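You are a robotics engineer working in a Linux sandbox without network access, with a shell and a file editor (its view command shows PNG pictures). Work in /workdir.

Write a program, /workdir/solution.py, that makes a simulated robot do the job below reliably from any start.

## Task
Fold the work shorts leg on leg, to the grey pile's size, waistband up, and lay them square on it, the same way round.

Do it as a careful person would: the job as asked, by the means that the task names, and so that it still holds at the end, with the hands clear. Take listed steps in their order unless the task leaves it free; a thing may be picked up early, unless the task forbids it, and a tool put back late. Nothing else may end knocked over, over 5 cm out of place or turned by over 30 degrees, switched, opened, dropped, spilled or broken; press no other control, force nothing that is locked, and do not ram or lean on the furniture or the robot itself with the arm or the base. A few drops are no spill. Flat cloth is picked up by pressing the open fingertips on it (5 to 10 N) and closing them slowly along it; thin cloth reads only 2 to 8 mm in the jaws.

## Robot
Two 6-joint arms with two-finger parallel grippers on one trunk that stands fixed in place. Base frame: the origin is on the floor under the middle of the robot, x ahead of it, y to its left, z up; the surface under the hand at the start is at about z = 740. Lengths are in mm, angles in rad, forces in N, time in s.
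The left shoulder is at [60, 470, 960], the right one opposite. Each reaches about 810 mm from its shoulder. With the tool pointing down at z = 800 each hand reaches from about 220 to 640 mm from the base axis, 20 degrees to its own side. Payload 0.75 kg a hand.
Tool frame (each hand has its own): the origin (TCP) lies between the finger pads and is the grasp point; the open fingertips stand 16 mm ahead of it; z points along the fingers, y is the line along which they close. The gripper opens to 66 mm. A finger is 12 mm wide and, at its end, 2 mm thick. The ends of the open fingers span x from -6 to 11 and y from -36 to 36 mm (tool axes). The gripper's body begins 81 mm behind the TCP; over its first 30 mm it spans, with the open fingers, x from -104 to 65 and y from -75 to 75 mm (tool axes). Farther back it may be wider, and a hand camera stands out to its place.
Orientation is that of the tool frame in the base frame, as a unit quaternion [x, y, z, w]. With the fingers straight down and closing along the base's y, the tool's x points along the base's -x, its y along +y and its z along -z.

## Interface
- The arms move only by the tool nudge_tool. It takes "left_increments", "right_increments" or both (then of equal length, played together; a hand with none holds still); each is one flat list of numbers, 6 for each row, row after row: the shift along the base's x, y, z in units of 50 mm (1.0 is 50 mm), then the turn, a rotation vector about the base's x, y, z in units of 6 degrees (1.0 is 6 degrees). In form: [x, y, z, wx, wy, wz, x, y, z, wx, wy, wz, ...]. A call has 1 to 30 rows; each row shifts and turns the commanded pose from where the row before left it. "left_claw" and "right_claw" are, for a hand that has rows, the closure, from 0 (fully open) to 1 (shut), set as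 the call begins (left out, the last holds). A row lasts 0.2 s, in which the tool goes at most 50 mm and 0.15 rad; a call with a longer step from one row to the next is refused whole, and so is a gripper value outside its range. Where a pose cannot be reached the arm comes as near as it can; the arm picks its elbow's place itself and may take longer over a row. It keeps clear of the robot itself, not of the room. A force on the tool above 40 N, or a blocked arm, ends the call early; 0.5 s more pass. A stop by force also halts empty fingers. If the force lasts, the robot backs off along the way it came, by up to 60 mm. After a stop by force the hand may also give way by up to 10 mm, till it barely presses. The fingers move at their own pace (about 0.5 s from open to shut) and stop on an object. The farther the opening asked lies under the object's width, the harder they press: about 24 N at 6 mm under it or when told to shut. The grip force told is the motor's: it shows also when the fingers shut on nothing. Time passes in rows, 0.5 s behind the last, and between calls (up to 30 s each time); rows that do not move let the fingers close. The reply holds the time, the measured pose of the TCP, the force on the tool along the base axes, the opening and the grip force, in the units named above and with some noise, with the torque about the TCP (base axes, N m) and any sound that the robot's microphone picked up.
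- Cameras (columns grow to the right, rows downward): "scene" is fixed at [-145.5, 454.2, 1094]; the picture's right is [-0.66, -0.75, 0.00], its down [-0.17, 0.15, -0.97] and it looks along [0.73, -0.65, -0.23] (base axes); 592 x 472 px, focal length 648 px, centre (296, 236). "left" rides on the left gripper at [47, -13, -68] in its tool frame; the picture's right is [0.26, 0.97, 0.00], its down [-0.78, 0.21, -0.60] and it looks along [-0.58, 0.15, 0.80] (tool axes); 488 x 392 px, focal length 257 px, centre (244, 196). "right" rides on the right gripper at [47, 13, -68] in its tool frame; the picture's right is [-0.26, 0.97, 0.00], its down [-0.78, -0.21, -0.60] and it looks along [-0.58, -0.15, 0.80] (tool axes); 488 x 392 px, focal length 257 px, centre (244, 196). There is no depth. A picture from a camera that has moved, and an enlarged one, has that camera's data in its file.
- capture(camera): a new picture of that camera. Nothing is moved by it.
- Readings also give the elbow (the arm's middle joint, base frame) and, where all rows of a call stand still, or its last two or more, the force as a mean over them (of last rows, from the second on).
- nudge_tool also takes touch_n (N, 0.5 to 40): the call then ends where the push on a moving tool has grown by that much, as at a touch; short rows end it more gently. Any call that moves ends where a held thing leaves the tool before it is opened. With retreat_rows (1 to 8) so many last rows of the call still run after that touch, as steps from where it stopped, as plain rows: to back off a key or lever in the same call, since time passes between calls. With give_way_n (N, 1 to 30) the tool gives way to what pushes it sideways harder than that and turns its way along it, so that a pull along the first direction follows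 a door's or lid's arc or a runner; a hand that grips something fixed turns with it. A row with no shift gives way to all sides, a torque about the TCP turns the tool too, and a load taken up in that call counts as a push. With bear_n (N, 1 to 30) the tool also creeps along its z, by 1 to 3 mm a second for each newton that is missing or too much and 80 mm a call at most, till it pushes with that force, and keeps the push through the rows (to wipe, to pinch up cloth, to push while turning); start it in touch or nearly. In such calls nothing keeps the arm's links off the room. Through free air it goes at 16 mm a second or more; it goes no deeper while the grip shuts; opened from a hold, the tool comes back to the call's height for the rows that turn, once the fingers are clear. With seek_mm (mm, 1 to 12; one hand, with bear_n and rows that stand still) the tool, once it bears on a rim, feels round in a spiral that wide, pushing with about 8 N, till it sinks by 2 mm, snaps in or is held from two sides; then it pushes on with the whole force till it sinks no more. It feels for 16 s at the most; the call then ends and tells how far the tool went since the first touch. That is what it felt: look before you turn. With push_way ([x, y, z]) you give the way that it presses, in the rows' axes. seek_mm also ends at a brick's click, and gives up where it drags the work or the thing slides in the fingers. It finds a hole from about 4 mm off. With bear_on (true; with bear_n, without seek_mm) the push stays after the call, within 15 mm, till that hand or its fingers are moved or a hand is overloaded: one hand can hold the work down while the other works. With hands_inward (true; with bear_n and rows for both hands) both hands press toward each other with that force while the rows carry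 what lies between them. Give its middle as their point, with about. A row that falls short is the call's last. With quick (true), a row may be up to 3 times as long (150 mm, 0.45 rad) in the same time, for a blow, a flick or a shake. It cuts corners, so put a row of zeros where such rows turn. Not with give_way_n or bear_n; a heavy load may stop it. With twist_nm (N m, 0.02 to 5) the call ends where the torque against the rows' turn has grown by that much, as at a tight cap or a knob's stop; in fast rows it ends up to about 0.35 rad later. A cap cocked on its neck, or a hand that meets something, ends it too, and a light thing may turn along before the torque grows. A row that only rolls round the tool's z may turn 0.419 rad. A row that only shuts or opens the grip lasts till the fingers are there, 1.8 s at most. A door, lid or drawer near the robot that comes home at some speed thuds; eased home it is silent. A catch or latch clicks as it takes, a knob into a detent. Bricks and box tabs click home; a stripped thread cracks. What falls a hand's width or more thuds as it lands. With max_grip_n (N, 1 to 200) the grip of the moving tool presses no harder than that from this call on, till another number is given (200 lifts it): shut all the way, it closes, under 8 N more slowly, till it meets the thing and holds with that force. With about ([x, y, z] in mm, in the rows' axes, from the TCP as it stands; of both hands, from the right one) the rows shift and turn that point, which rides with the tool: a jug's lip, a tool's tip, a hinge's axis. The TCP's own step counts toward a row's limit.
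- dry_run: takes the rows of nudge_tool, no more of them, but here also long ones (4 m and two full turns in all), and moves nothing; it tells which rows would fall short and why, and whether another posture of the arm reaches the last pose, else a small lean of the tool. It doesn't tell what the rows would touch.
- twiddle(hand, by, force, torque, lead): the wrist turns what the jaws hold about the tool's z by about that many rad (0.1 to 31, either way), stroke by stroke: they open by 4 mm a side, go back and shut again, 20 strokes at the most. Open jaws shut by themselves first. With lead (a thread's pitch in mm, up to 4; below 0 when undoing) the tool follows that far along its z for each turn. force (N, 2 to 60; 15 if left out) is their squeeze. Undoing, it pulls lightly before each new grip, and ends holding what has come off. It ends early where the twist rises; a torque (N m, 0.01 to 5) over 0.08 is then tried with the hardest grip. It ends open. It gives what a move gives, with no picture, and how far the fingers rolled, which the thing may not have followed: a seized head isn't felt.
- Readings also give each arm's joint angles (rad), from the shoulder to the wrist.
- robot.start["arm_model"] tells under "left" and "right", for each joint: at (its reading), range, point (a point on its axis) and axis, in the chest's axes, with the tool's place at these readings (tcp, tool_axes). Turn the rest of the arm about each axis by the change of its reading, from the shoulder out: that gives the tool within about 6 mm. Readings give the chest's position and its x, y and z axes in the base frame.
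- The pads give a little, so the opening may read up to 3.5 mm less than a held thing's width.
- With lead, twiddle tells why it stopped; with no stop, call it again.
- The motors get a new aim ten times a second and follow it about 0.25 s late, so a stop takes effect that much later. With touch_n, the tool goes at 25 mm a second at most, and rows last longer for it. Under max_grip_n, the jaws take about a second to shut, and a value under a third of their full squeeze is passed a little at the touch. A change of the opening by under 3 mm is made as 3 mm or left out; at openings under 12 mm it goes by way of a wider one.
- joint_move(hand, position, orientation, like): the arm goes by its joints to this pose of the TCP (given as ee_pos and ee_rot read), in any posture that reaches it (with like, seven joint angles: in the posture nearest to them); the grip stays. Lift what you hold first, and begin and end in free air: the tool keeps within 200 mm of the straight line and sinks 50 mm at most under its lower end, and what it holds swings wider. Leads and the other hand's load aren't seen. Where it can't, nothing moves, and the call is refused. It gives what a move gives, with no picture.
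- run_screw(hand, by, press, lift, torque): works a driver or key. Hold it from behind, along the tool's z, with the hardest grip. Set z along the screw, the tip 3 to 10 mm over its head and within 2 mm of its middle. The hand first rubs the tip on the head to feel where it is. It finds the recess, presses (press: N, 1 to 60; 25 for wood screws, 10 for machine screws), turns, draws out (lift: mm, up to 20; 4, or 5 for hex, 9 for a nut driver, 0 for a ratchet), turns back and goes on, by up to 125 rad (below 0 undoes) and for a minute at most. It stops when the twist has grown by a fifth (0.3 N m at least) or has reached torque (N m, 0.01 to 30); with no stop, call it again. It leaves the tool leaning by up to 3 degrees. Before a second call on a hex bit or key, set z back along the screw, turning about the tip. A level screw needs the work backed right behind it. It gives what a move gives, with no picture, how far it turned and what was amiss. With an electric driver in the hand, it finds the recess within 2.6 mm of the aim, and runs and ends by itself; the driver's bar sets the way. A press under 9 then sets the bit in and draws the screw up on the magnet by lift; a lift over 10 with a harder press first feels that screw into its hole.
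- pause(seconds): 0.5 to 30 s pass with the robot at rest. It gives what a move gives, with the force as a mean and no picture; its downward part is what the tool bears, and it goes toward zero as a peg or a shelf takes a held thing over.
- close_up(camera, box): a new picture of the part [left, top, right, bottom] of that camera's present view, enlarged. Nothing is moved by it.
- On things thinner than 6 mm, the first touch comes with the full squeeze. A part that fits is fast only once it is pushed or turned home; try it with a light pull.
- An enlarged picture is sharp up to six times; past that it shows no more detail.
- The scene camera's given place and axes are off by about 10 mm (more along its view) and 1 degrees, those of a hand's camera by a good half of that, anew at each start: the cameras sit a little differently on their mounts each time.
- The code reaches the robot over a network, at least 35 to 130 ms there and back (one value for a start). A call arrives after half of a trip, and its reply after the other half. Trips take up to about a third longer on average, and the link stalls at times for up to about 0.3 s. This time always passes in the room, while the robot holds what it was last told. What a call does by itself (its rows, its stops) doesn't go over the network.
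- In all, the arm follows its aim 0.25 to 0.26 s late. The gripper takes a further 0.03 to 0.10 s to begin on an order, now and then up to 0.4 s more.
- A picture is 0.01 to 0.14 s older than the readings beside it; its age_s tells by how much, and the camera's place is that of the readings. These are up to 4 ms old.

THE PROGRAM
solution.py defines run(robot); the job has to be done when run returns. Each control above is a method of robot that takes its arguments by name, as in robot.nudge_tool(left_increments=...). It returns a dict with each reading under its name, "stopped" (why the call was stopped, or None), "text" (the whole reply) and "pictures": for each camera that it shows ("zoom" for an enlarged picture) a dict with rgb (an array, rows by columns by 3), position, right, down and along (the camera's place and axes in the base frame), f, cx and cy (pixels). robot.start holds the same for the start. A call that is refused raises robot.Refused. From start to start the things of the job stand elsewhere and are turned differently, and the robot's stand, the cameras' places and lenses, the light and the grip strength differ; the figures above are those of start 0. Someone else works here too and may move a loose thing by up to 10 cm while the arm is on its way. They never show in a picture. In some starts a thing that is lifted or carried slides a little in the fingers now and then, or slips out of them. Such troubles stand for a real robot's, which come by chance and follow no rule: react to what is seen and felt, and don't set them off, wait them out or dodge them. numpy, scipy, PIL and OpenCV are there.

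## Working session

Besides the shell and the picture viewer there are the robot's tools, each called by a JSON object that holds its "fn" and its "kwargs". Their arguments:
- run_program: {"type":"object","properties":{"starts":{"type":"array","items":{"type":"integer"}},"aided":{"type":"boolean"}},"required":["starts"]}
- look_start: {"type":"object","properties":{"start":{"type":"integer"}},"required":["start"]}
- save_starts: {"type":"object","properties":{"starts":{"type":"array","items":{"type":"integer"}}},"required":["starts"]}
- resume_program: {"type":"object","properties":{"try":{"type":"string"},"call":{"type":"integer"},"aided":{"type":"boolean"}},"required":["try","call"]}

Start 0 reads:
time: 0.0
left_ee_pos: [378.1, 176.9, 994.5]
left_ee_rot: [0.002, 1.0, 0.006, -0.006]
left_wrist_force: [0.1, 0.4, 0.0]
left_moment: [0.0, -0.01, 0.01]
left_width: 66.0
left_gripper_force: 0.0
left_joint angles: [0.745, 0.272, 0.0, 1.428, 0.0, 1.459, 0.74]
left_elbow: [161.9, 376.0, 1233.0]
right_ee_pos: [317.6, -153.8, 1051.8]
right_ee_rot: [-0.002, 1.0, -0.006, -0.003]
right_wrist_force: [0.1, -0.2, 0.3]
right_moment: [-0.05, 0.04, 0.0]
right_width: 66.0
right_gripper_force: 0.0
right_joint angles: [0.888, 0.176, 0.0, 1.372, -0.002, 1.607, 0.883]
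right_elbow: [130.0, -384.0, 1245.0]
chest position: [-0.1, -0.1, 960.1]
chest axes: [[1.0, -0.0004, 0.0], [0.0004, 1.0, 0.0], [0.0, 0.0, 1.0]]
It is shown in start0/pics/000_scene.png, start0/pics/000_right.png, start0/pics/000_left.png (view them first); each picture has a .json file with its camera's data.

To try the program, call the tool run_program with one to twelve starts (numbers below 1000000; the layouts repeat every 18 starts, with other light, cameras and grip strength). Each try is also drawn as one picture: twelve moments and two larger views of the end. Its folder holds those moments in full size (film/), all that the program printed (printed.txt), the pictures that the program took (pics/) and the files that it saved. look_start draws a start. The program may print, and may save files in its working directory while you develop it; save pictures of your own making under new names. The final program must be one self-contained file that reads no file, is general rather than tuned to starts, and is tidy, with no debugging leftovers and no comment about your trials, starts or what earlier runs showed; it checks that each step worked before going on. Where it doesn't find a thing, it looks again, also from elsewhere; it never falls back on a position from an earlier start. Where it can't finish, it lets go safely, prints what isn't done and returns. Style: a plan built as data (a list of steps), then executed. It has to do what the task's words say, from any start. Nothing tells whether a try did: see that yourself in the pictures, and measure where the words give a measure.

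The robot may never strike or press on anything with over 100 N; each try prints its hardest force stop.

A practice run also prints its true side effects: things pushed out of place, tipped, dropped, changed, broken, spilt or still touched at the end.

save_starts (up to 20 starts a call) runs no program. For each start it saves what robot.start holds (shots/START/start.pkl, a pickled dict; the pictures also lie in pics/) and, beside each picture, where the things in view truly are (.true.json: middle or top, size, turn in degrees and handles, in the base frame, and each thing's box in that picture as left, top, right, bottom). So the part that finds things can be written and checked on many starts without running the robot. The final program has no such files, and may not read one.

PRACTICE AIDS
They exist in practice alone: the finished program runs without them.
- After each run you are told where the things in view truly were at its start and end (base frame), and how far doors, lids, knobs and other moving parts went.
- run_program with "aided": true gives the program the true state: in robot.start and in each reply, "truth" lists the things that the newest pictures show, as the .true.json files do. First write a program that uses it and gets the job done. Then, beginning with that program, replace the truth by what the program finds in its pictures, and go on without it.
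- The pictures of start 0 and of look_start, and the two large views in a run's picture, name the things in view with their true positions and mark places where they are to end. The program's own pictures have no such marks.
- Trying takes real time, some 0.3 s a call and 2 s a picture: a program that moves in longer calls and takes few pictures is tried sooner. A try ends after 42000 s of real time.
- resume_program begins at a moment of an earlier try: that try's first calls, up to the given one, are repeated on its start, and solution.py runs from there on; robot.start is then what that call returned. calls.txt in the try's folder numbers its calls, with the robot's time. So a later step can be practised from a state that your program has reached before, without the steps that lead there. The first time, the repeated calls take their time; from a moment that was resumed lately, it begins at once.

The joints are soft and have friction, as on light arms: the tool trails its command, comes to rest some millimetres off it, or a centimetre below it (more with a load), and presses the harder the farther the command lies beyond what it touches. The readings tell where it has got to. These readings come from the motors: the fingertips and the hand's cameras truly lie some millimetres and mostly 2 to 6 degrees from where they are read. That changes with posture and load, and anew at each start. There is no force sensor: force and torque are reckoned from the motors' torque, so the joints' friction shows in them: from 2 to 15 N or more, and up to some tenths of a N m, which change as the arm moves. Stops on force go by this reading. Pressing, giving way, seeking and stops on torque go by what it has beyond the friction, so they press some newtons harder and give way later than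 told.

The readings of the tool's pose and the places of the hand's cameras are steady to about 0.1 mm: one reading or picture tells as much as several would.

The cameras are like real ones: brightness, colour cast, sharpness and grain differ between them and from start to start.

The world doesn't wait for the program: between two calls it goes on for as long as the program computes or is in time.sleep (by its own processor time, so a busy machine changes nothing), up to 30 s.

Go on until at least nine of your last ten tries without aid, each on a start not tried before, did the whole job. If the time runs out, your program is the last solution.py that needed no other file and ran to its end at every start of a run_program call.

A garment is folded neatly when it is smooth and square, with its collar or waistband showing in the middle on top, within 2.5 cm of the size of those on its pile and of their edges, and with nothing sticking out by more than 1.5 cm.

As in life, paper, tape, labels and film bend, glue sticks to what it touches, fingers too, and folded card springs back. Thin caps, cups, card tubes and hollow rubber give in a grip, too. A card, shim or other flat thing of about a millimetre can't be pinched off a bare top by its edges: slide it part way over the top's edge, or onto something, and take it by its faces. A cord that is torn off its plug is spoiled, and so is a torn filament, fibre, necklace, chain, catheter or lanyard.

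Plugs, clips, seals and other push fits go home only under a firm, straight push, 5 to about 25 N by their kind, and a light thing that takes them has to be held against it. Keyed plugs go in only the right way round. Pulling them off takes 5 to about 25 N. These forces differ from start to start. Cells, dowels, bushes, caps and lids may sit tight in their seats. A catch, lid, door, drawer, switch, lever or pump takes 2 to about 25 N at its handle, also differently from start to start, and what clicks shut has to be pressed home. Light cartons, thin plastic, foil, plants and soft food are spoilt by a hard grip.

```bash
cd /workdir; ls -laR . | head -50; cat start0/pics/*.json; nproc; free -g; python3 -V
```

```text
.:
total 16
drwxr-xr-x  4 agent agent 4096 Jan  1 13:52 .
drwxr-xr-x 22 root  root  4096 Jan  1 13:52 ..
drwxr-xr-x  2 agent agent 4096 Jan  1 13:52 pics
drwxr-xr-x  3 agent agent 4096 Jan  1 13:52 start0

./pics:
total 8
drwxr-xr-x 2 agent agent 4096 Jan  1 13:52 .
drwxr-xr-x 4 agent agent 4096 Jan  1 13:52 ..

./start0:
total 12
drwxr-xr-x 3 agent agent 4096 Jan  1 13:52 .
drwxr-xr-x 4 agent agent 4096 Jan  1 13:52 ..
drwxr-xr-x 2 agent agent 4096 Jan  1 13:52 pics

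./start0/pics:
total 748
drwxr-xr-x 2 agent agent   4096 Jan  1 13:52 .
drwxr-xr-x 3 agent agent   4096 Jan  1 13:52 ..
-rw-r--r-- 1 agent agent    195 Jan  1  1970 000_left.json
-rw-r--r-- 1 agent agent 212369 Jan  1  1970 000_left.png
-rw-r--r-- 1 agent agent    198 Jan  1  1970 000_right.json
-rw-r--r-- 1 agent agent 202605 Jan  1  1970 000_right.png
-rw-r--r-- 1 agent agent    197 Jan  1  1970 000_scene.json
-rw-r--r-- 1 agent agent 327071 Jan  1  1970 000_scene.png
{"position": [331.3, 162.5, 1062.7], "right": [-0.2524, 0.9675, 0.0139], "down": [0.784, 0.1961, 0.5889], "along": [0.5671, 0.1596, -0.8081], "f": 257.4, "cx": 244.0, "cy": 196.0, "age_s": 0.028}{"position": [270.7, -140.2, 1118.7], "right": [0.2523, 0.9676, -0.0146], "down": [0.7811, -0.1947, 0.5934], "along": [0.5712, -0.161, -0.8048], "f": 257.4, "cx": 244.0, "cy": 196.0, "age_s": 0.034}{"position": [-145.5, 454.2, 1094.0], "right": [-0.6637, -0.748, 0.0], "down": [-0.1685, 0.1495, -0.9743], "along": [0.7288, -0.6467, -0.2252], "f": 648.4, "cx": 296.0, "cy": 236.0, "age_s": 0.042}2
               total        used        free      shared  buff/cache   available
Mem:               3           0           3           0           0           3
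Swap:              0           0           0
Python 3.13.15
```

View /workdir/start0/pics/000_scene.png

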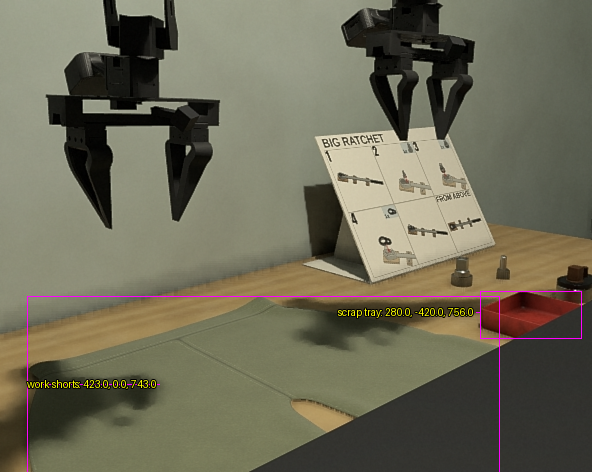

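View /workdir/start0/pics/000_left.png

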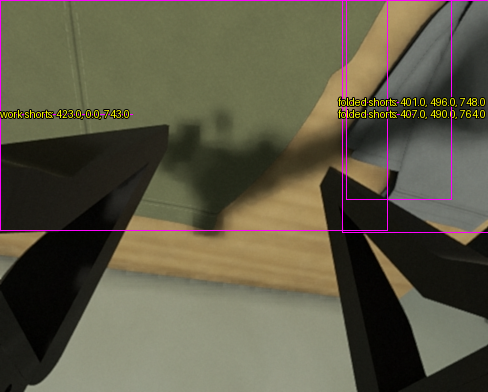

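View /workdir/start0/pics/000_right.png

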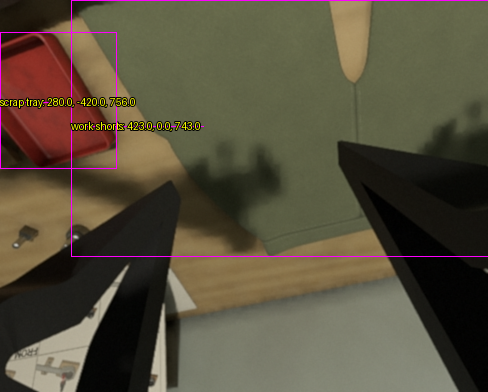

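{"fn": "save_starts", "kwargs": {"starts": [0,1,2,3,4,5,6,7,8,9,10,11,12,13,14,15,16,17]}}

```text
shots/0: start.pkl, pics/000_scene.true.json, pics/000_right.true.json, pics/000_left.true.json
shots/1: start.pkl, pics/000_scene.true.json, pics/000_right.true.json, pics/000_left.true.json
shots/2: start.pkl, pics/000_scene.true.json, pics/000_right.true.json, pics/000_left.true.json
shots/3: start.pkl, pics/000_scene.true.json, pics/000_right.true.json, pics/000_left.true.json
shots/4: start.pkl, pics/000_scene.true.json, pics/000_right.true.json, pics/000_left.true.json
shots/5: start.pkl, pics/000_scene.true.json, pics/000_right.true.json, pics/000_left.true.json
shots/6: start.pkl, pics/000_scene.true.json, pics/000_right.true.json, pics/000_left.true.json
shots/7: start.pkl, pics/000_scene.true.json, pics/000_right.true.json, pics/000_left.true.json
shots/8: start.pkl, pics/000_scene.true.json, pics/000_right.true.json, pics/000_left.true.json
shots/9: start.pkl, pics/000_scene.true.json, pics/000_right.true.json, pics/000_left.true.json
shots/10: start.pkl, pics/000_scene.true.json, pics/000_right.true.json, pics/000_left.true.json
shots/11: start.pkl, pics/000_scene.true.json, pics/000_right.true.json, pics/000_left.true.json
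shots/12: start.pkl, pics/000_scene.true.json, pics/000_right.true.json, pics/000_left.true.json
shots/13: start.pkl, pics/000_scene.true.json, pics/000_right.true.json, pics/000_left.true.json
shots/14: start.pkl, pics/000_scene.true.json, pics/000_right.true.json, pics/000_left.true.json
shots/15: start.pkl, pics/000_scene.true.json, pics/000_right.true.json, pics/000_left.true.json
shots/16: start.pkl, pics/000_scene.true.json, pics/000_right.true.json, pics/000_left.true.json
shots/17: start.pkl, pics/000_scene.true.json, pics/000_right.true.json, pics/000_left.true.json
```

{"fn": "look_start", "kwargs": {"start": 1}}

```text
time: 0.0
left_ee_pos: [335.6, 108.5, 1007.5]
left_ee_rot: [0.002, 1.0, 0.006, -0.005]
left_wrist_force: [1.1, 0.0, -0.2]
left_moment: [-0.02, 0.01, -0.02]
left_width: 65.9
left_gripper_force: 0.0
left_joint angles: [0.918, 0.347, 0.0, 1.272, 0.002, 1.539, 0.915]
left_elbow: [156.1, 343.9, 1221.9]
right_ee_pos: [331.2, -121.3, 1031.3]
right_ee_rot: [-0.002, 1.0, -0.006, -0.004]
right_wrist_force: [-0.4, 0.6, -0.1]
right_moment: [0.01, 0.01, 0.03]
right_width: 65.9
right_gripper_force: 0.0
right_joint angles: [0.909, 0.298, 0.0, 1.267, 0.0, 1.592, 0.904]
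right_elbow: [149.0, -355.0, 1229.0]
chest position: [0.1, 0.2, 960.1]
chest axes: [[1.0, -0.0004, 0.0], [0.0004, 1.0, 0.0], [0.0, 0.0, 1.0]]
pictures: runs/002_start1/pics/000_scene.png, runs/002_start1/pics/000_right.png, runs/002_start1/pics/000_left.png
```

```bash
cd /workdir; for i in 0 1 2; do echo == $i; cat shots/$i/pics/000_scene.true.json; echo; cat shots/$i/pics/000_left.true.json; echo; done; python3 -c "
import pickle
d=pickle.load(open('shots/0/start.pkl','rb'))
for k,v in d.items():
    if k=='pictures':
        for c,p in v.items(): print(c,{a:(b if a!='rgb' else b.shape) for a,b in p.items()})
    else: print(k,v)
"
```

```text
== 0
{"time_s": 0.0, "things": [{"name": "work shorts", "centre": [423.0, 0.0, 743.0], "corners": [[185.0, -317.0, 746.0], [664.0, -195.0, 750.0], [665.0, 198.0, 747.0], [185.0, 317.0, 746.0]], "top_z": 757.0, "own_corners": [[185.0, -317.0, 746.0], [185.0, 317.0, 746.0], [665.0, 198.0, 747.0], [664.0, -195.0, 750.0]], "lies_open": 1.0, "neck": [665.0, 0.0, 743.0], "box": [27, 296, 499, 472]}, {"name": "folded shorts", "centre": [407.0, 490.0, 764.0], "size": [317.0, 278.0, 16.0], "yaw": -92.0, "tilt": 0, "foot_top_z": [756.0, 772.0]}, {"name": "scrap tray", "centre": [280.0, -420.0, 756.0], "size": [125.0, 150.0, 32.0], "yaw": -90.0, "tilt": 0, "foot_top_z": [740.0, 772.0], "box": [480, 291, 581, 338]}, {"name": "folded shorts", "centre": [401.0, 496.0, 748.0], "size": [317.0, 278.0, 16.0], "yaw": -95.0, "tilt": 0, "foot_top_z": [740.0, 756.0]}]}
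{"time_s": 0.0, "things": [{"name": "work shorts", "centre": [423.0, 0.0, 743.0], "corners": [[185.0, -317.0, 746.0], [664.0, -195.0, 750.0], [665.0, 198.0, 747.0], [185.0, 317.0, 746.0]], "top_z": 757.0, "own_corners": [[185.0, -317.0, 746.0], [185.0, 317.0, 746.0], [665.0, 198.0, 747.0], [664.0, -195.0, 750.0]], "lies_open": 1.0, "neck": [665.0, 0.0, 743.0], "box": [0, 0, 387, 230]}, {"name": "folded shorts", "centre": [407.0, 490.0, 764.0], "size": [317.0, 278.0, 16.0], "yaw": -92.0, "tilt": 0, "foot_top_z": [756.0, 772.0], "box": [342, 0, 488, 232]}, {"name": "scrap tray", "centre": [280.0, -420.0, 756.0], "size": [125.0, 150.0, 32.0], "yaw": -90.0, "tilt": 0, "foot_top_z": [740.0, 772.0]}, {"name": "folded shorts", "centre": [401.0, 496.0, 748.0], "size": [317.0, 278.0, 16.0], "yaw": -95.0, "tilt": 0, "foot_top_z": [740.0, 756.0], "box": [346, 0, 451, 199]}]}
== 1
{"time_s": 0.0, "things": [{"name": "work shorts", "centre": [423.0, 0.0, 743.0], "corners": [[185.0, -317.0, 746.0], [664.0, -195.0, 750.0], [665.0, 198.0, 747.0], [185.0, 317.0, 746.0]], "top_z": 757.0, "own_corners": [[185.0, -317.0, 746.0], [185.0, 317.0, 746.0], [665.0, 198.0, 747.0], [664.0, -195.0, 750.0]], "lies_open": 1.0, "neck": [665.0, 0.0, 743.0], "box": [0, 242, 533, 472]}, {"name": "scrap tray", "centre": [280.0, -420.0, 756.0], "size": [125.0, 150.0, 32.0], "yaw": -90.0, "tilt": 0, "foot_top_z": [740.0, 772.0], "box": [132, 197, 244, 257]}]}
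{"time_s": 0.0, "things": [{"name": "work shorts", "centre": [423.0, 0.0, 743.0], "corners": [[185.0, -317.0, 746.0], [664.0, -195.0, 750.0], [665.0, 198.0, 747.0], [185.0, 317.0, 746.0]], "top_z": 757.0, "own_corners": [[185.0, -317.0, 746.0], [185.0, 317.0, 746.0], [665.0, 198.0, 747.0], [664.0, -195.0, 750.0]], "lies_open": 1.0, "neck": [665.0, 0.0, 743.0], "box": [0, 0, 469, 268]}, {"name": "scrap tray", "centre": [280.0, -420.0, 756.0], "size": [125.0, 150.0, 32.0], "yaw": -90.0, "tilt": 0, "foot_top_z": [740.0, 772.0]}]}
== 2
{"time_s": 0.0, "things": [{"name": "work shorts", "centre": [423.0, 0.0, 743.0], "corners": [[185.0, -317.0, 746.0], [664.0, -195.0, 750.0], [665.0, 198.0, 747.0], [185.0, 317.0, 746.0]], "top_z": 757.0, "own_corners": [[185.0, -317.0, 746.0], [185.0, 317.0, 746.0], [665.0, 198.0, 747.0], [664.0, -195.0, 750.0]], "lies_open": 1.0, "neck": [665.0, 0.0, 743.0], "box": [6, 271, 592, 472]}, {"name": "scrap tray", "centre": [280.0, -420.0, 756.0], "size": [125.0, 150.0, 32.0], "yaw": -90.0, "tilt": 0, "foot_top_z": [740.0, 772.0]}, {"name": "new gear", "centre": [500.0, -530.0, 765.0], "size": [38.0, 38.0, 50.0], "yaw": -70.0, "tilt": 0, "foot_top_z": [740.0, 790.0]}]}
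{"time_s": 0.0, "things": [{"name": "work shorts", "centre": [423.0, 0.0, 743.0], "corners": [[185.0, -317.0, 746.0], [664.0, -195.0, 750.0], [665.0, 198.0, 747.0], [185.0, 317.0, 746.0]], "top_z": 757.0, "own_corners": [[185.0, -317.0, 746.0], [185.0, 317.0, 746.0], [665.0, 198.0, 747.0], [664.0, -195.0, 750.0]], "lies_open": 1.0, "neck": [665.0, 0.0, 743.0], "box": [0, 0, 461, 249]}, {"name": "scrap tray", "centre": [280.0, -420.0, 756.0], "size": [125.0, 150.0, 32.0], "yaw": -90.0, "tilt": 0, "foot_top_z": [740.0, 772.0]}, {"name": "new gear", "centre": [500.0, -530.0, 765.0], "size": [38.0, 38.0, 50.0], "yaw": -70.0, "tilt": 0, "foot_top_z": [740.0, 790.0]}]}
stopped None
text time: 0.0
left_ee_pos: [378.1, 176.9, 994.5]
left_ee_rot: [0.002, 1.0, 0.006, -0.006]
left_wrist_force: [0.1, 0.4, 0.0]
left_moment: [0.0, -0.01, 0.01]
left_width: 66.0
left_gripper_force: 0.0
left_joint angles: [0.745, 0.272, 0.0, 1.428, 0.0, 1.459, 0.74]
left_elbow: [161.9, 376.0, 1233.0]
right_ee_pos: [317.6, -153.8, 1051.8]
right_ee_rot: [-0.002, 1.0, -0.006, -0.003]
right_wrist_force: [0.1, -0.2, 0.3]
right_moment: [-0.05, 0.04, 0.0]
right_width: 66.0
right_gripper_force: 0.0
right_joint angles: [0.888, 0.176, 0.0, 1.372, -0.002, 1.607, 0.883]
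right_elbow: [130.0, -384.0, 1245.0]
chest position: [-0.1, -0.1, 960.1]
chest axes: [[1.0, -0.0004, 0.0], [0.0004, 1.0, 0.0], [0.0, 0.0, 1.0]]
time 0.0
left_ee_pos [378.1, 176.9, 994.5]
left_ee_rot [0.002, 1.0, 0.006, -0.006]
left_wrist_force [0.1, 0.4, 0.0]
left_moment [0.0, -0.01, 0.01]
left_width 66.0
left_gripper_force 0.0
left_joint angles [0.745, 0.272, 0.0, 1.428, 0.0, 1.459, 0.74]
left_elbow [161.9, 376.0, 1233.0]
right_ee_pos [317.6, -153.8, 1051.8]
right_ee_rot [-0.002, 1.0, -0.006, -0.003]
right_wrist_force [0.1, -0.2, 0.3]
right_moment [-0.05, 0.04, 0.0]
right_width 66.0
right_gripper_force 0.0
right_joint angles [0.888, 0.176, 0.0, 1.372, -0.002, 1.607, 0.883]
right_elbow [130.0, -384.0, 1245.0]
chest position [-0.1, -0.1, 960.1]
chest axes [[1.0, -0.0004, 0.0], [0.0004, 1.0, 0.0], [0.0, 0.0, 1.0]]
scene {'position': array([-145.5,  454.2, 1094. ]), 'right': array([-0.6637, -0.748 ,  0.    ]), 'down': array([-0.1685,  0.1495, -0.9743]), 'along': array([ 0.7288, -0.6467, -0.2252]), 'f': 648.4, 'cx': 296.0, 'cy': 236.0, 'age_s': 0.042, 'rgb': (472, 592, 3)}
right {'position': array([ 270.7, -140.2, 1118.7]), 'right': array([ 0.2523,  0.9676, -0.0146]), 'down': array([ 0.7811, -0.1947,  0.5934]), 'along': array([ 0.5712, -0.161 , -0.8048]), 'f': 257.4, 'cx': 244.0, 'cy': 196.0, 'age_s': 0.034, 'rgb': (392, 488, 3)}
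left {'position': array([ 331.3,  162.5, 1062.7]), 'right': array([-0.2524,  0.9675,  0.0139]), 'down': array([0.784 , 0.1961, 0.5889]), 'along': array([ 0.5671,  0.1596, -0.8081]), 'f': 257.4, 'cx': 244.0, 'cy': 196.0, 'age_s': 0.028, 'rgb': (392, 488, 3)}
arm_model {'left': {'at': [0.74508, 0.27262, 0.0, 1.42785, 0.00017, 1.45892, 0.74054], 'range': [[-3.05433, 3.05433], [-1.81514, 1.22173], [0.0, 0.0], [0.03491, 3.10669], [-3.05433, 3.05433], [-1.8326, 2.19911], [-3.05433, 3.05433]], 'point': [[60.0, 470.0, -48.0], [60.0, 470.0, 0.0], [60.0, 470.0, 0.0], [161.5, 376.3, 272.9], [307.3, 241.8, 247.0], [380.2, 174.6, 234.1], [378.8, 175.9, 129.4]], 'axis': [[0.0, 0.0, -1.0], [0.6781, 0.735, 0.0], [0.0, 0.0, 0.0], [0.6781, 0.735, 0.0], [-0.7288, 0.6724, 0.1293], [0.6781, 0.735, -0.0002], [0.0132, -0.0118, 0.9998]], 'slides': [False, False, False, False, False, False, False], 'tcp': [377.6, 177.0, 34.4], 'tool_axes': [[-0.9999, 0.0036, 0.0125], [0.0038, 0.9999, 0.0118], [-0.0124, 0.0118, -0.9999]]}, 'right': {'at': [0.88785, 0.17593, 0.0, 1.37235, -0.00122, 1.60815, 0.88349], 'range': [[-3.05433, 3.05433], [-1.81514, 1.22173], [0.0, 0.0], [0.03491, 3.10669], [-3.05433, 3.05433], [-1.8326, 2.19911], [-3.05433, 3.05433]], 'point': [[60.0, -470.0, -48.1], [60.0, -470.0, 0.0], [60.0, -470.0, 0.0], [130.1, -383.8, 284.9], [256.3, -228.7, 289.4], [319.4, -151.1, 291.7], [318.5, -152.4, 186.9]], 'axis': [[0.0, 0.0, 1.0], [-0.7757, 0.6311, 0.0], [0.0, 0.0, 0.0], [-0.7757, 0.6311, 0.0], [0.6309, 0.7755, 0.0224], [-0.7757, 0.6311, -0.0012], [-0.0086, -0.0124, -0.9999]], 'slides': [False, False, False, False, False, False, False], 'tcp': [317.8, -153.6, 91.9], 'tool_axes': [[-1.0, -0.0034, 0.0078], [-0.0035, 0.9999, -0.0124], [-0.0078, -0.0124, -0.9999]]}}
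```

```bash
cd /workdir; mkdir -p tmp; cat > tmp/mont.py <<'E'
from PIL import Image, ImageDraw
import sys
def mont(files,out,cols,w=None,labels=None):
    ims=[Image.open(f).convert('RGB') for f in files]
    if w: ims=[im.resize((w,int(im.height*w/im.width))) for im in ims]
    W=max(i.width for i in ims);H=max(i.height for i in ims)
    rows=(len(ims)+cols-1)//cols
    M=Image.new('RGB',(W*cols,H*rows))
    for k,im in enumerate(ims):
        if labels: ImageDraw.Draw(im).text((3,3),str(labels[k]),fill=(255,255,0))
        M.paste(im,((k%cols)*W,(k//cols)*H))
    M.save(out)
if __name__=='__main__':
    out=sys.argv[1];cols=int(sys.argv[2]);w=int(sys.argv[3]);f=sys.argv[4:]
    mont(f,out,cols,w or None,[x[-28:] for x in f])
E
python3 tmp/mont.py tmp/m1.png 5 380 $(for i in $(seq 0 17); do echo shots/$i/pics/000_scene.png; done)
```

```text
(no output)
```

View /workdir/tmp/m1.png

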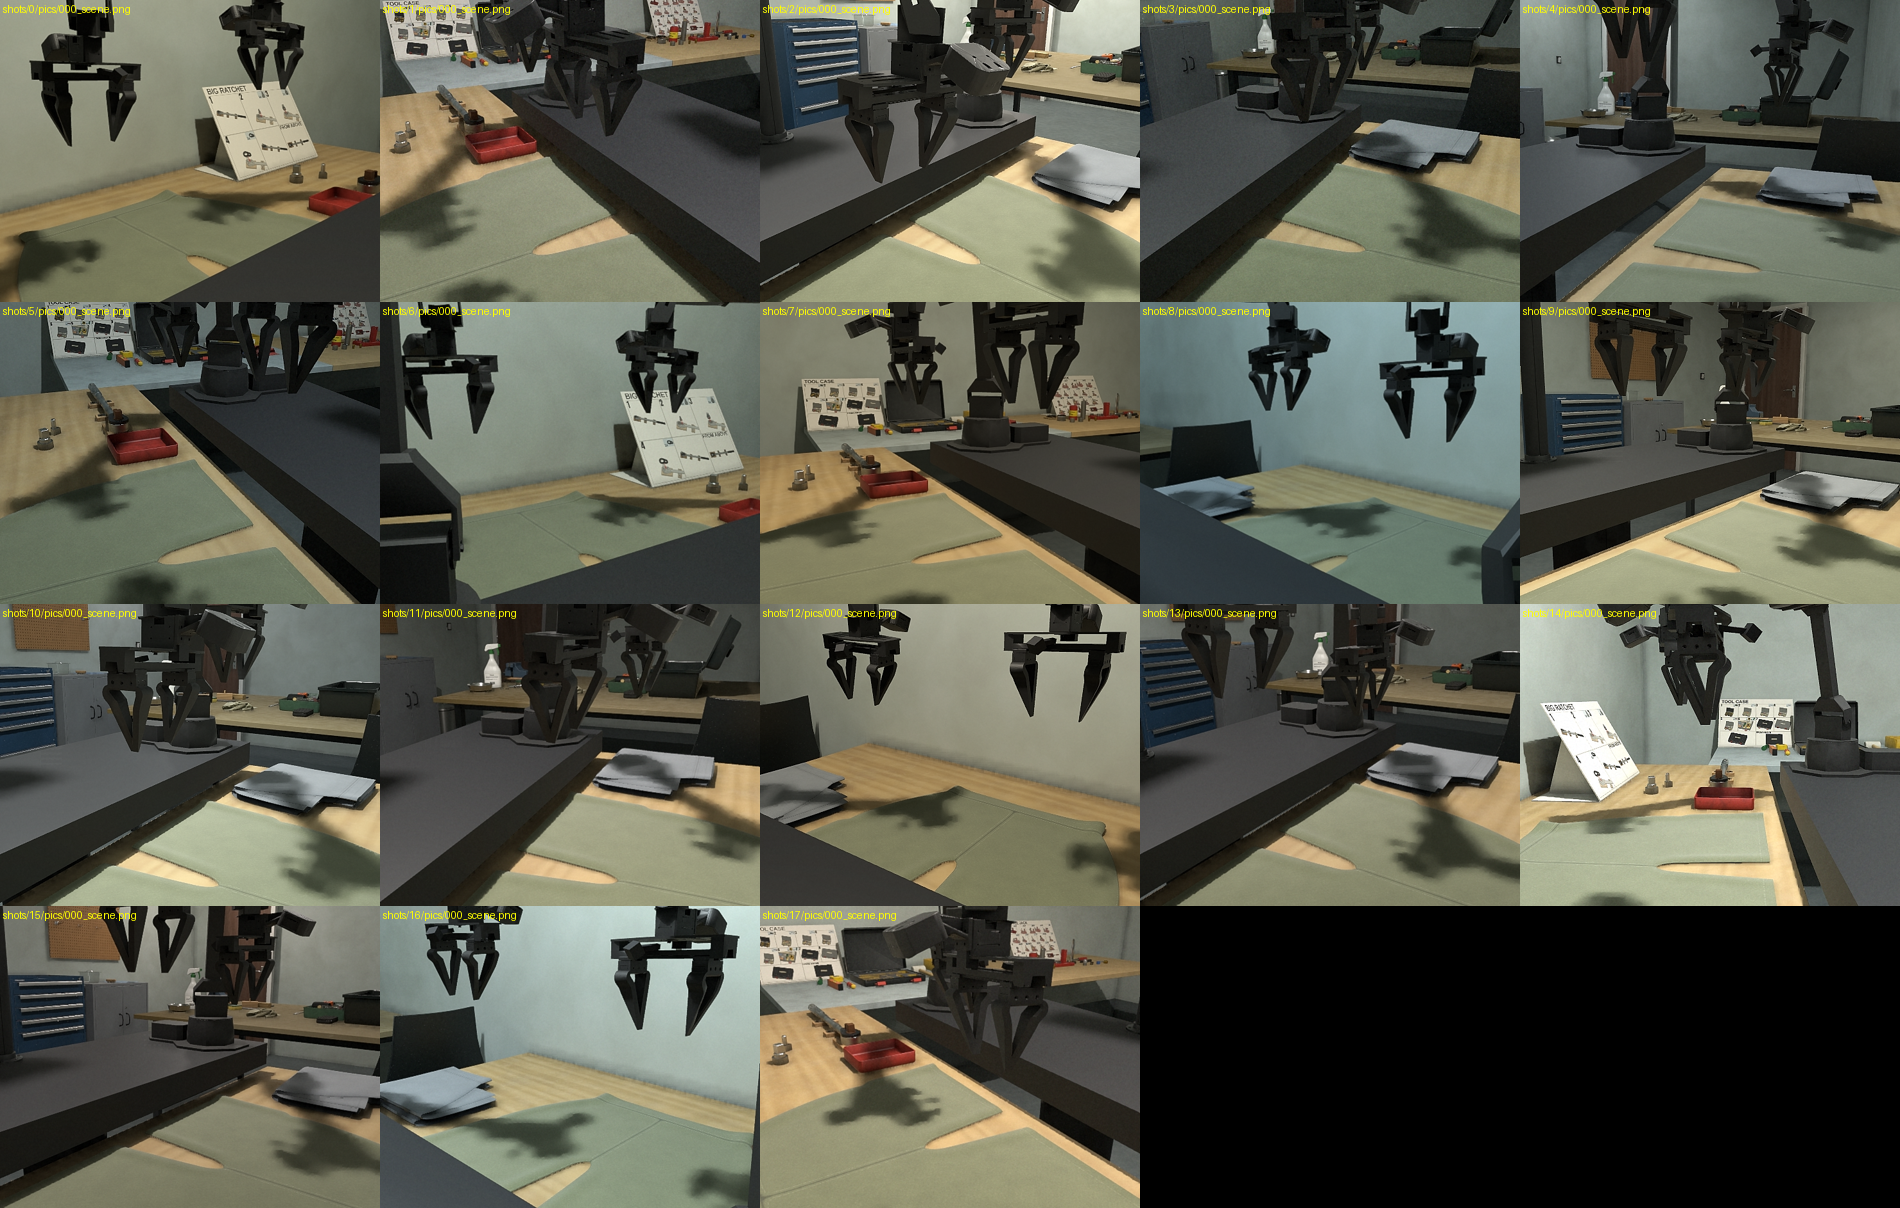

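```bash
cd /workdir; python3 -c "
import json,pickle
for i in range(18):
    seen={}
    for c in ['scene','left','right']:
        for t in json.load(open(f'shots/{i}/pics/000_{c}.true.json'))['things']:
            t=dict(t);t.pop('box',None)
            seen[json.dumps(t)]=t
    d=pickle.load(open(f'shots/{i}/start.pkl','rb'))
    print('==',i,d['pictures']['scene']['position'],d['pictures']['scene']['f'],d['pictures']['left']['f'],d['left_ee_pos'],d['right_ee_pos'],d['chest position'])
    for t in seen.values():
        if t['name']=='work shorts': print('  W',t['own_corners'],t['top_z'])
        else: print('  ',t['name'],t['centre'],t.get('size'),t.get('yaw'))
"
```

```text
== 0 [-145.5  454.2 1094. ] 648.4 257.4 [378.1, 176.9, 994.5] [317.6, -153.8, 1051.8] [-0.1, -0.1, 960.1]
  W [[185.0, -317.0, 746.0], [185.0, 317.0, 746.0], [665.0, 198.0, 747.0], [664.0, -195.0, 750.0]] 757.0
   folded shorts [407.0, 490.0, 764.0] [317.0, 278.0, 16.0] -92.0
   scrap tray [280.0, -420.0, 756.0] [125.0, 150.0, 32.0] -90.0
   folded shorts [401.0, 496.0, 748.0] [317.0, 278.0, 16.0] -95.0
== 1 [ 584.4  518.4 1172.3] 648.4 257.4 [335.6, 108.5, 1007.5] [331.2, -121.3, 1031.3] [0.1, 0.2, 960.1]
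  W [[185.0, -317.0, 746.0], [185.0, 317.0, 746.0], [665.0, 198.0, 747.0], [664.0, -195.0, 750.0]] 757.0
   scrap tray [280.0, -420.0, 756.0] [125.0, 150.0, 32.0] -90.0
== 2 [ 686.8 -512.5 1147.5] 648.4 257.4 [335.4, 109.5, 1044.9] [376.1, -179.2, 981.8] [0.2, -0.0, 960.0]
  W [[185.0, -317.0, 746.0], [185.0, 317.0, 746.0], [665.0, 198.0, 747.0], [664.0, -195.0, 750.0]] 757.0
   scrap tray [280.0, -420.0, 756.0] [125.0, 150.0, 32.0] -90.0
   new gear [500.0, -530.0, 765.0] [38.0, 38.0, 50.0] -70.0
== 3 [ 545.8 -512.5 1144.9] 648.4 257.4 [318.1, 154.3, 1022.6] [345.9, -65.7, 1014.4] [-0.1, 0.0, 960.1]
  W [[185.0, -267.0, 746.0], [185.0, 367.0, 746.0], [665.0, 248.0, 747.0], [664.0, -145.0, 750.0]] 757.0
   scrap tray [280.0, -370.0, 756.0] [125.0, 150.0, 32.0] -90.0
== 4 [ 508.3 -537.4 1023.9] 648.4 257.4 [423.7, 249.8, 992.3] [279.7, -69.3, 1058.2] [0.0, -0.1, 960.0]
  W [[235.0, -267.0, 746.0], [235.0, 367.0, 746.0], [715.0, 248.0, 747.0], [714.0, -145.0, 750.0]] 757.0
   folded shorts [501.0, 531.0, 764.0] [317.0, 278.0, 16.0] -90.0
   folded shorts [495.0, 536.0, 748.0] [317.0, 278.0, 16.0] -92.0
   scrap tray [330.0, -370.0, 756.0] [125.0, 150.0, 32.0] -90.0
== 5 [ 576.3  570.5 1177.2] 648.4 257.4 [311.9, 165.7, 1057.8] [330.7, -122.4, 1023.8] [-0.0, -0.0, 960.2]
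  W [[235.0, -267.0, 746.0], [235.0, 367.0, 746.0], [715.0, 248.0, 747.0], [714.0, -145.0, 750.0]] 757.0
   scrap tray [330.0, -370.0, 756.0] [125.0, 150.0, 32.0] -90.0
== 6 [-209.4  501.2 1086.4] 648.4 257.4 [387.7, 316.0, 992.0] [347.7, -57.1, 1005.3] [0.1, -0.1, 960.1]
  W [[185.0, -217.0, 746.0], [185.0, 417.0, 746.0], [665.0, 298.0, 747.0], [664.0, -95.0, 750.0]] 757.0
   scrap tray [280.0, -320.0, 756.0] [125.0, 150.0, 32.0] -90.0
   folded shorts [335.0, 610.0, 764.0] [317.0, 278.0, 16.0] -88.0
   folded shorts [329.0, 616.0, 748.0] [317.0, 278.0, 16.0] -91.0
== 7 [ 617.7  540.8 1030.6] 648.4 257.4 [332.1, 120.1, 1013.3] [367.8, -195.7, 1000.0] [0.1, 0.2, 960.0]
  W [[235.0, -367.0, 746.0], [235.0, 267.0, 746.0], [715.0, 148.0, 747.0], [714.0, -245.0, 750.0]] 757.0
   scrap tray [330.0, -470.0, 756.0] [125.0, 150.0, 32.0] -90.0
   folded shorts [415.0, 436.0, 764.0] [317.0, 278.0, 16.0] -84.0
   folded shorts [408.0, 441.0, 748.0] [317.0, 278.0, 16.0] -86.0
== 8 [-128.6 -490.5 1060.7] 648.4 257.4 [330.4, 123.2, 1019.9] [383.5, -163.3, 985.9] [-0.1, -0.1, 960.1]
  W [[185.0, -317.0, 746.0], [185.0, 317.0, 746.0], [665.0, 198.0, 747.0], [664.0, -195.0, 750.0]] 757.0
   scrap tray [280.0, -420.0, 756.0] [125.0, 150.0, 32.0] -90.0
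   new gear [500.0, -530.0, 765.0] [38.0, 38.0, 50.0] -70.0
== 9 [ 728.5 -539.7 1010. ] 620.0 257.4 [335.5, 109.3, 1016.3] [321.4, -144.8, 1022.5] [-0.0, -0.1, 960.0]
  W [[235.0, -367.0, 746.0], [235.0, 267.0, 746.0], [715.0, 148.0, 747.0], [714.0, -245.0, 750.0]] 757.0
   scrap tray [330.0, -470.0, 756.0] [125.0, 150.0, 32.0] -90.0
   folded shorts [382.0, 453.0, 764.0] [317.0, 278.0, 16.0] -88.0
== 10 [ 621.5 -529.1 1067.9] 648.4 257.4 [326.3, 134.6, 1052.2] [335.3, -107.1, 987.0] [-0.0, -0.2, 960.0]
  W [[185.0, -317.0, 746.0], [185.0, 317.0, 746.0], [665.0, 198.0, 747.0], [664.0, -195.0, 750.0]] 757.0
   scrap tray [280.0, -420.0, 756.0] [125.0, 150.0, 32.0] -90.0
== 11 [ 503.2 -552.9 1099.1] 648.4 257.4 [367.8, 198.1, 1021.6] [335.2, -109.5, 1008.3] [0.0, 0.1, 960.0]
  W [[185.0, -317.0, 746.0], [185.0, 317.0, 746.0], [665.0, 198.0, 747.0], [664.0, -195.0, 750.0]] 757.0
   scrap tray [280.0, -420.0, 756.0] [125.0, 150.0, 32.0] -90.0
   folded shorts [357.0, 505.0, 764.0] [317.0, 278.0, 16.0] -90.0
   folded shorts [351.0, 511.0, 748.0] [317.0, 278.0, 16.0] -92.0
== 12 [-186.1 -432.3 1170.5] 648.4 257.4 [328.8, 127.9, 1046.6] [351.2, -225.7, 1058.7] [0.1, 0.1, 960.3]
  W [[185.0, -367.0, 746.0], [185.0, 267.0, 746.0], [665.0, 148.0, 747.0], [664.0, -245.0, 750.0]] 757.0
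   scrap tray [280.0, -470.0, 756.0] [125.0, 150.0, 32.0] -90.0
   folded shorts [374.0, 437.0, 764.0] [317.0, 278.0, 16.0] -93.0
   folded shorts [368.0, 443.0, 748.0] [317.0, 278.0, 16.0] -96.0
== 13 [ 645.7 -532.9 1126.2] 648.4 257.4 [328.6, 128.8, 992.1] [314.7, -160.7, 1065.3] [-0.1, 0.1, 960.0]
  W [[185.0, -317.0, 746.0], [185.0, 317.0, 746.0], [665.0, 198.0, 747.0], [664.0, -195.0, 750.0]] 757.0
   scrap tray [280.0, -420.0, 756.0] [125.0, 150.0, 32.0] -90.0
   folded shorts [336.0, 491.0, 764.0] [317.0, 278.0, 16.0] -88.0
== 14 [ 280.4  588.  1015. ] 648.4 257.4 [327.8, 129.8, 1009.7] [407.2, -227.7, 1022.0] [0.0, 0.1, 960.0]
  W [[235.0, -367.0, 746.0], [235.0, 267.0, 746.0], [715.0, 148.0, 747.0], [714.0, -245.0, 750.0]] 757.0
   scrap tray [330.0, -470.0, 756.0] [125.0, 150.0, 32.0] -90.0
   folded shorts [398.0, 431.0, 764.0] [317.0, 278.0, 16.0] -85.0
   folded shorts [392.0, 436.0, 748.0] [317.0, 278.0, 16.0] -88.0
== 15 [ 656.5 -516.6 1046.2] 648.4 257.4 [323.9, 140.3, 1004.4] [329.9, -124.8, 1056.8] [-0.0, -0.1, 960.1]
  W [[185.0, -317.0, 746.0], [185.0, 317.0, 746.0], [665.0, 198.0, 747.0], [664.0, -195.0, 750.0]] 757.0
   scrap tray [280.0, -420.0, 756.0] [125.0, 150.0, 32.0] -90.0
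   folded shorts [427.0, 501.0, 764.0] [317.0, 278.0, 16.0] -84.0
== 16 [-112.1 -497.9 1135.3] 648.4 257.4 [273.6, 91.3, 1066.2] [349.3, -228.4, 1039.5] [0.1, -0.1, 960.0]
  W [[235.0, -367.0, 746.0], [235.0, 267.0, 746.0], [715.0, 148.0, 747.0], [714.0, -245.0, 750.0]] 757.0
   scrap tray [330.0, -470.0, 756.0] [125.0, 150.0, 32.0] -90.0
== 17 [ 701.3  580.4 1141.8] 648.4 257.4 [434.5, 233.2, 973.6] [281.4, -61.7, 946.1] [-0.1, -0.0, 959.9]
  W [[235.0, -267.0, 746.0], [235.0, 367.0, 746.0], [715.0, 248.0, 747.0], [714.0, -145.0, 750.0]] 757.0
   scrap tray [330.0, -370.0, 756.0] [125.0, 150.0, 32.0] -90.0
   folded shorts [422.0, 536.0, 764.0] [317.0, 278.0, 16.0] -89.0
   folded shorts [416.0, 541.0, 748.0] [317.0, 278.0, 16.0] -91.0
```

```bash
cd /workdir; python3 tmp/mont.py tmp/m1.png 6 320 $(for i in $(seq 0 17); do echo shots/$i/pics/000_left.png; done)
```

```text
(no output)
```

View /workdir/tmp/m1.png

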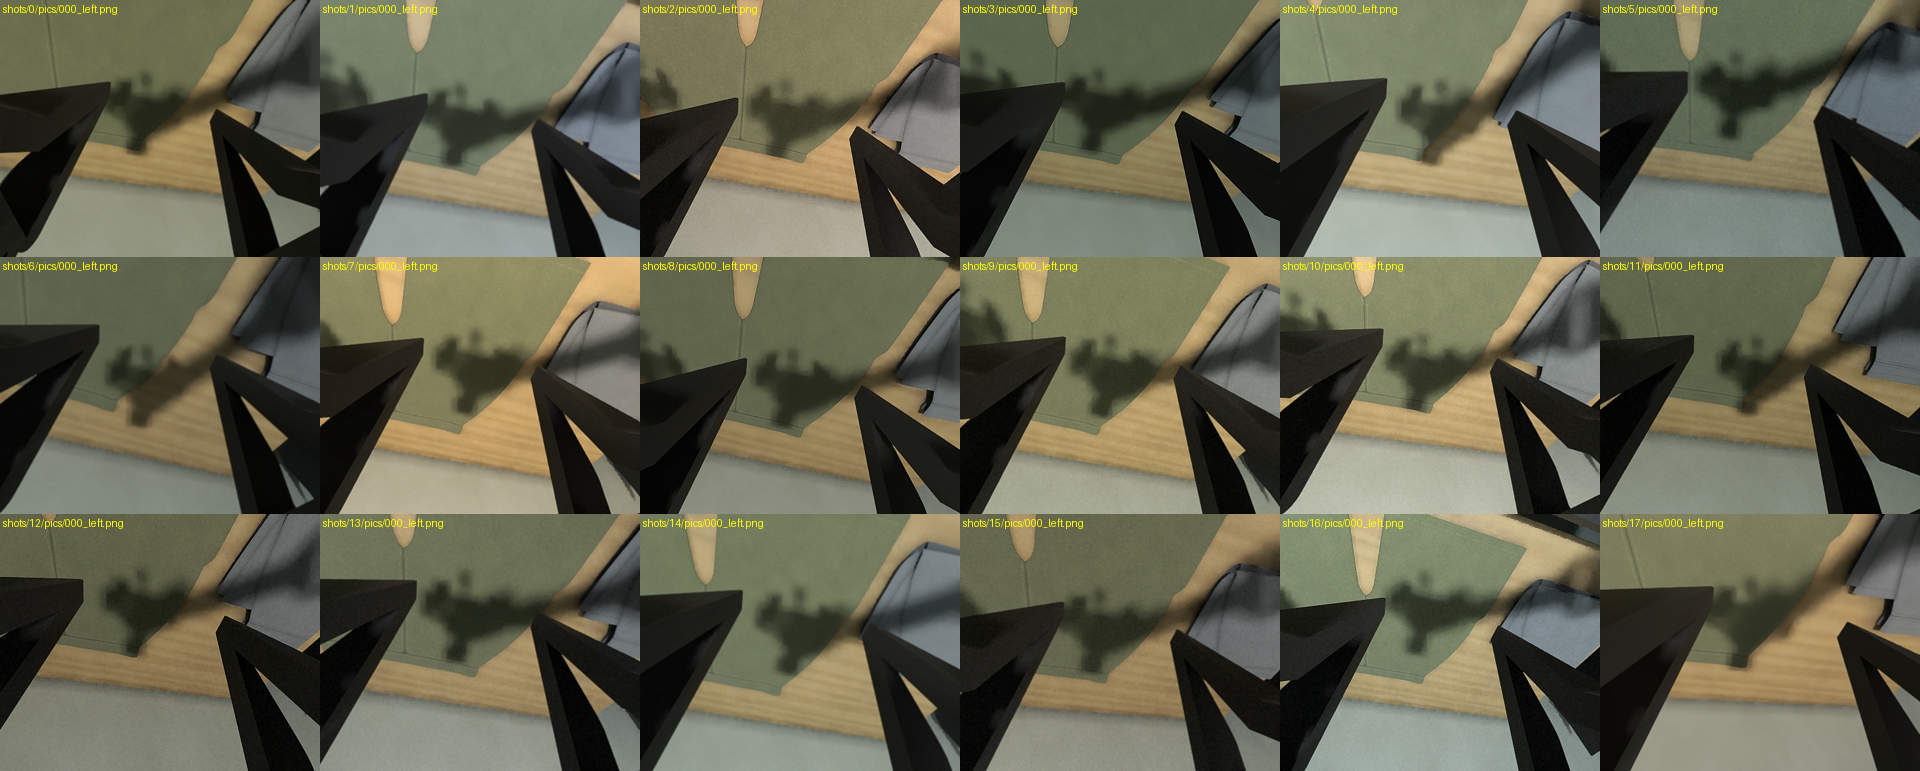

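{"fn": "look_start", "kwargs": {"start": 4}}

```text
time: 0.0
left_ee_pos: [423.7, 249.8, 992.3]
left_ee_rot: [0.001, 1.0, 0.004, -0.006]
left_wrist_force: [0.5, 0.0, -0.7]
left_moment: [-0.01, 0.0, 0.01]
left_width: 65.9
left_gripper_force: 0.0
left_joint angles: [0.545, 0.248, 0.0, 1.471, 0.0, 1.438, 0.541]
left_elbow: [172.0, 402.1, 1236.0]
right_ee_pos: [279.7, -69.3, 1058.2]
right_ee_rot: [-0.001, 1.0, -0.006, -0.003]
right_wrist_force: [-0.2, -0.1, -1.1]
right_moment: [0.02, -0.01, 0.02]
right_width: 65.9
right_gripper_force: 0.0
right_joint angles: [1.07, 0.361, 0.0, 1.08, 0.0, 1.712, 1.066]
right_elbow: [137.7, -328.0, 1219.1]
chest position: [0.0, -0.1, 960.0]
chest axes: [[1.0, 0.0, 0.0], [0.0, 1.0, 0.0], [0.0, 0.0, 1.0]]
pictures: runs/003_start4/pics/000_scene.png, runs/003_start4/pics/000_right.png, runs/003_start4/pics/000_left.png
```

```bash
cd /workdir; ls runs runs/*; python3 -c "
from PIL import Image
ims=[]
for i,box in [(3,(320,170,560,280)),(11,(320,210,560,320)),(9,(352,240,592,350)),(16,(0,230,240,340)),(10,(352,230,592,340)),(4,(352,240,592,350))]:
    ims.append(Image.open(f'shots/{i}/pics/000_scene.png').crop(box).resize((960,440),Image.BICUBIC))
M=Image.new('RGB',(1920,1320))
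for k,im in enumerate(ims): M.paste(im,((k%2)*960,(k//2)*440))
M.save('tmp/m1.png')
"
```

```text
runs:
002_start1
003_start4

runs/002_start1:
pics

runs/003_start4:
pics
```

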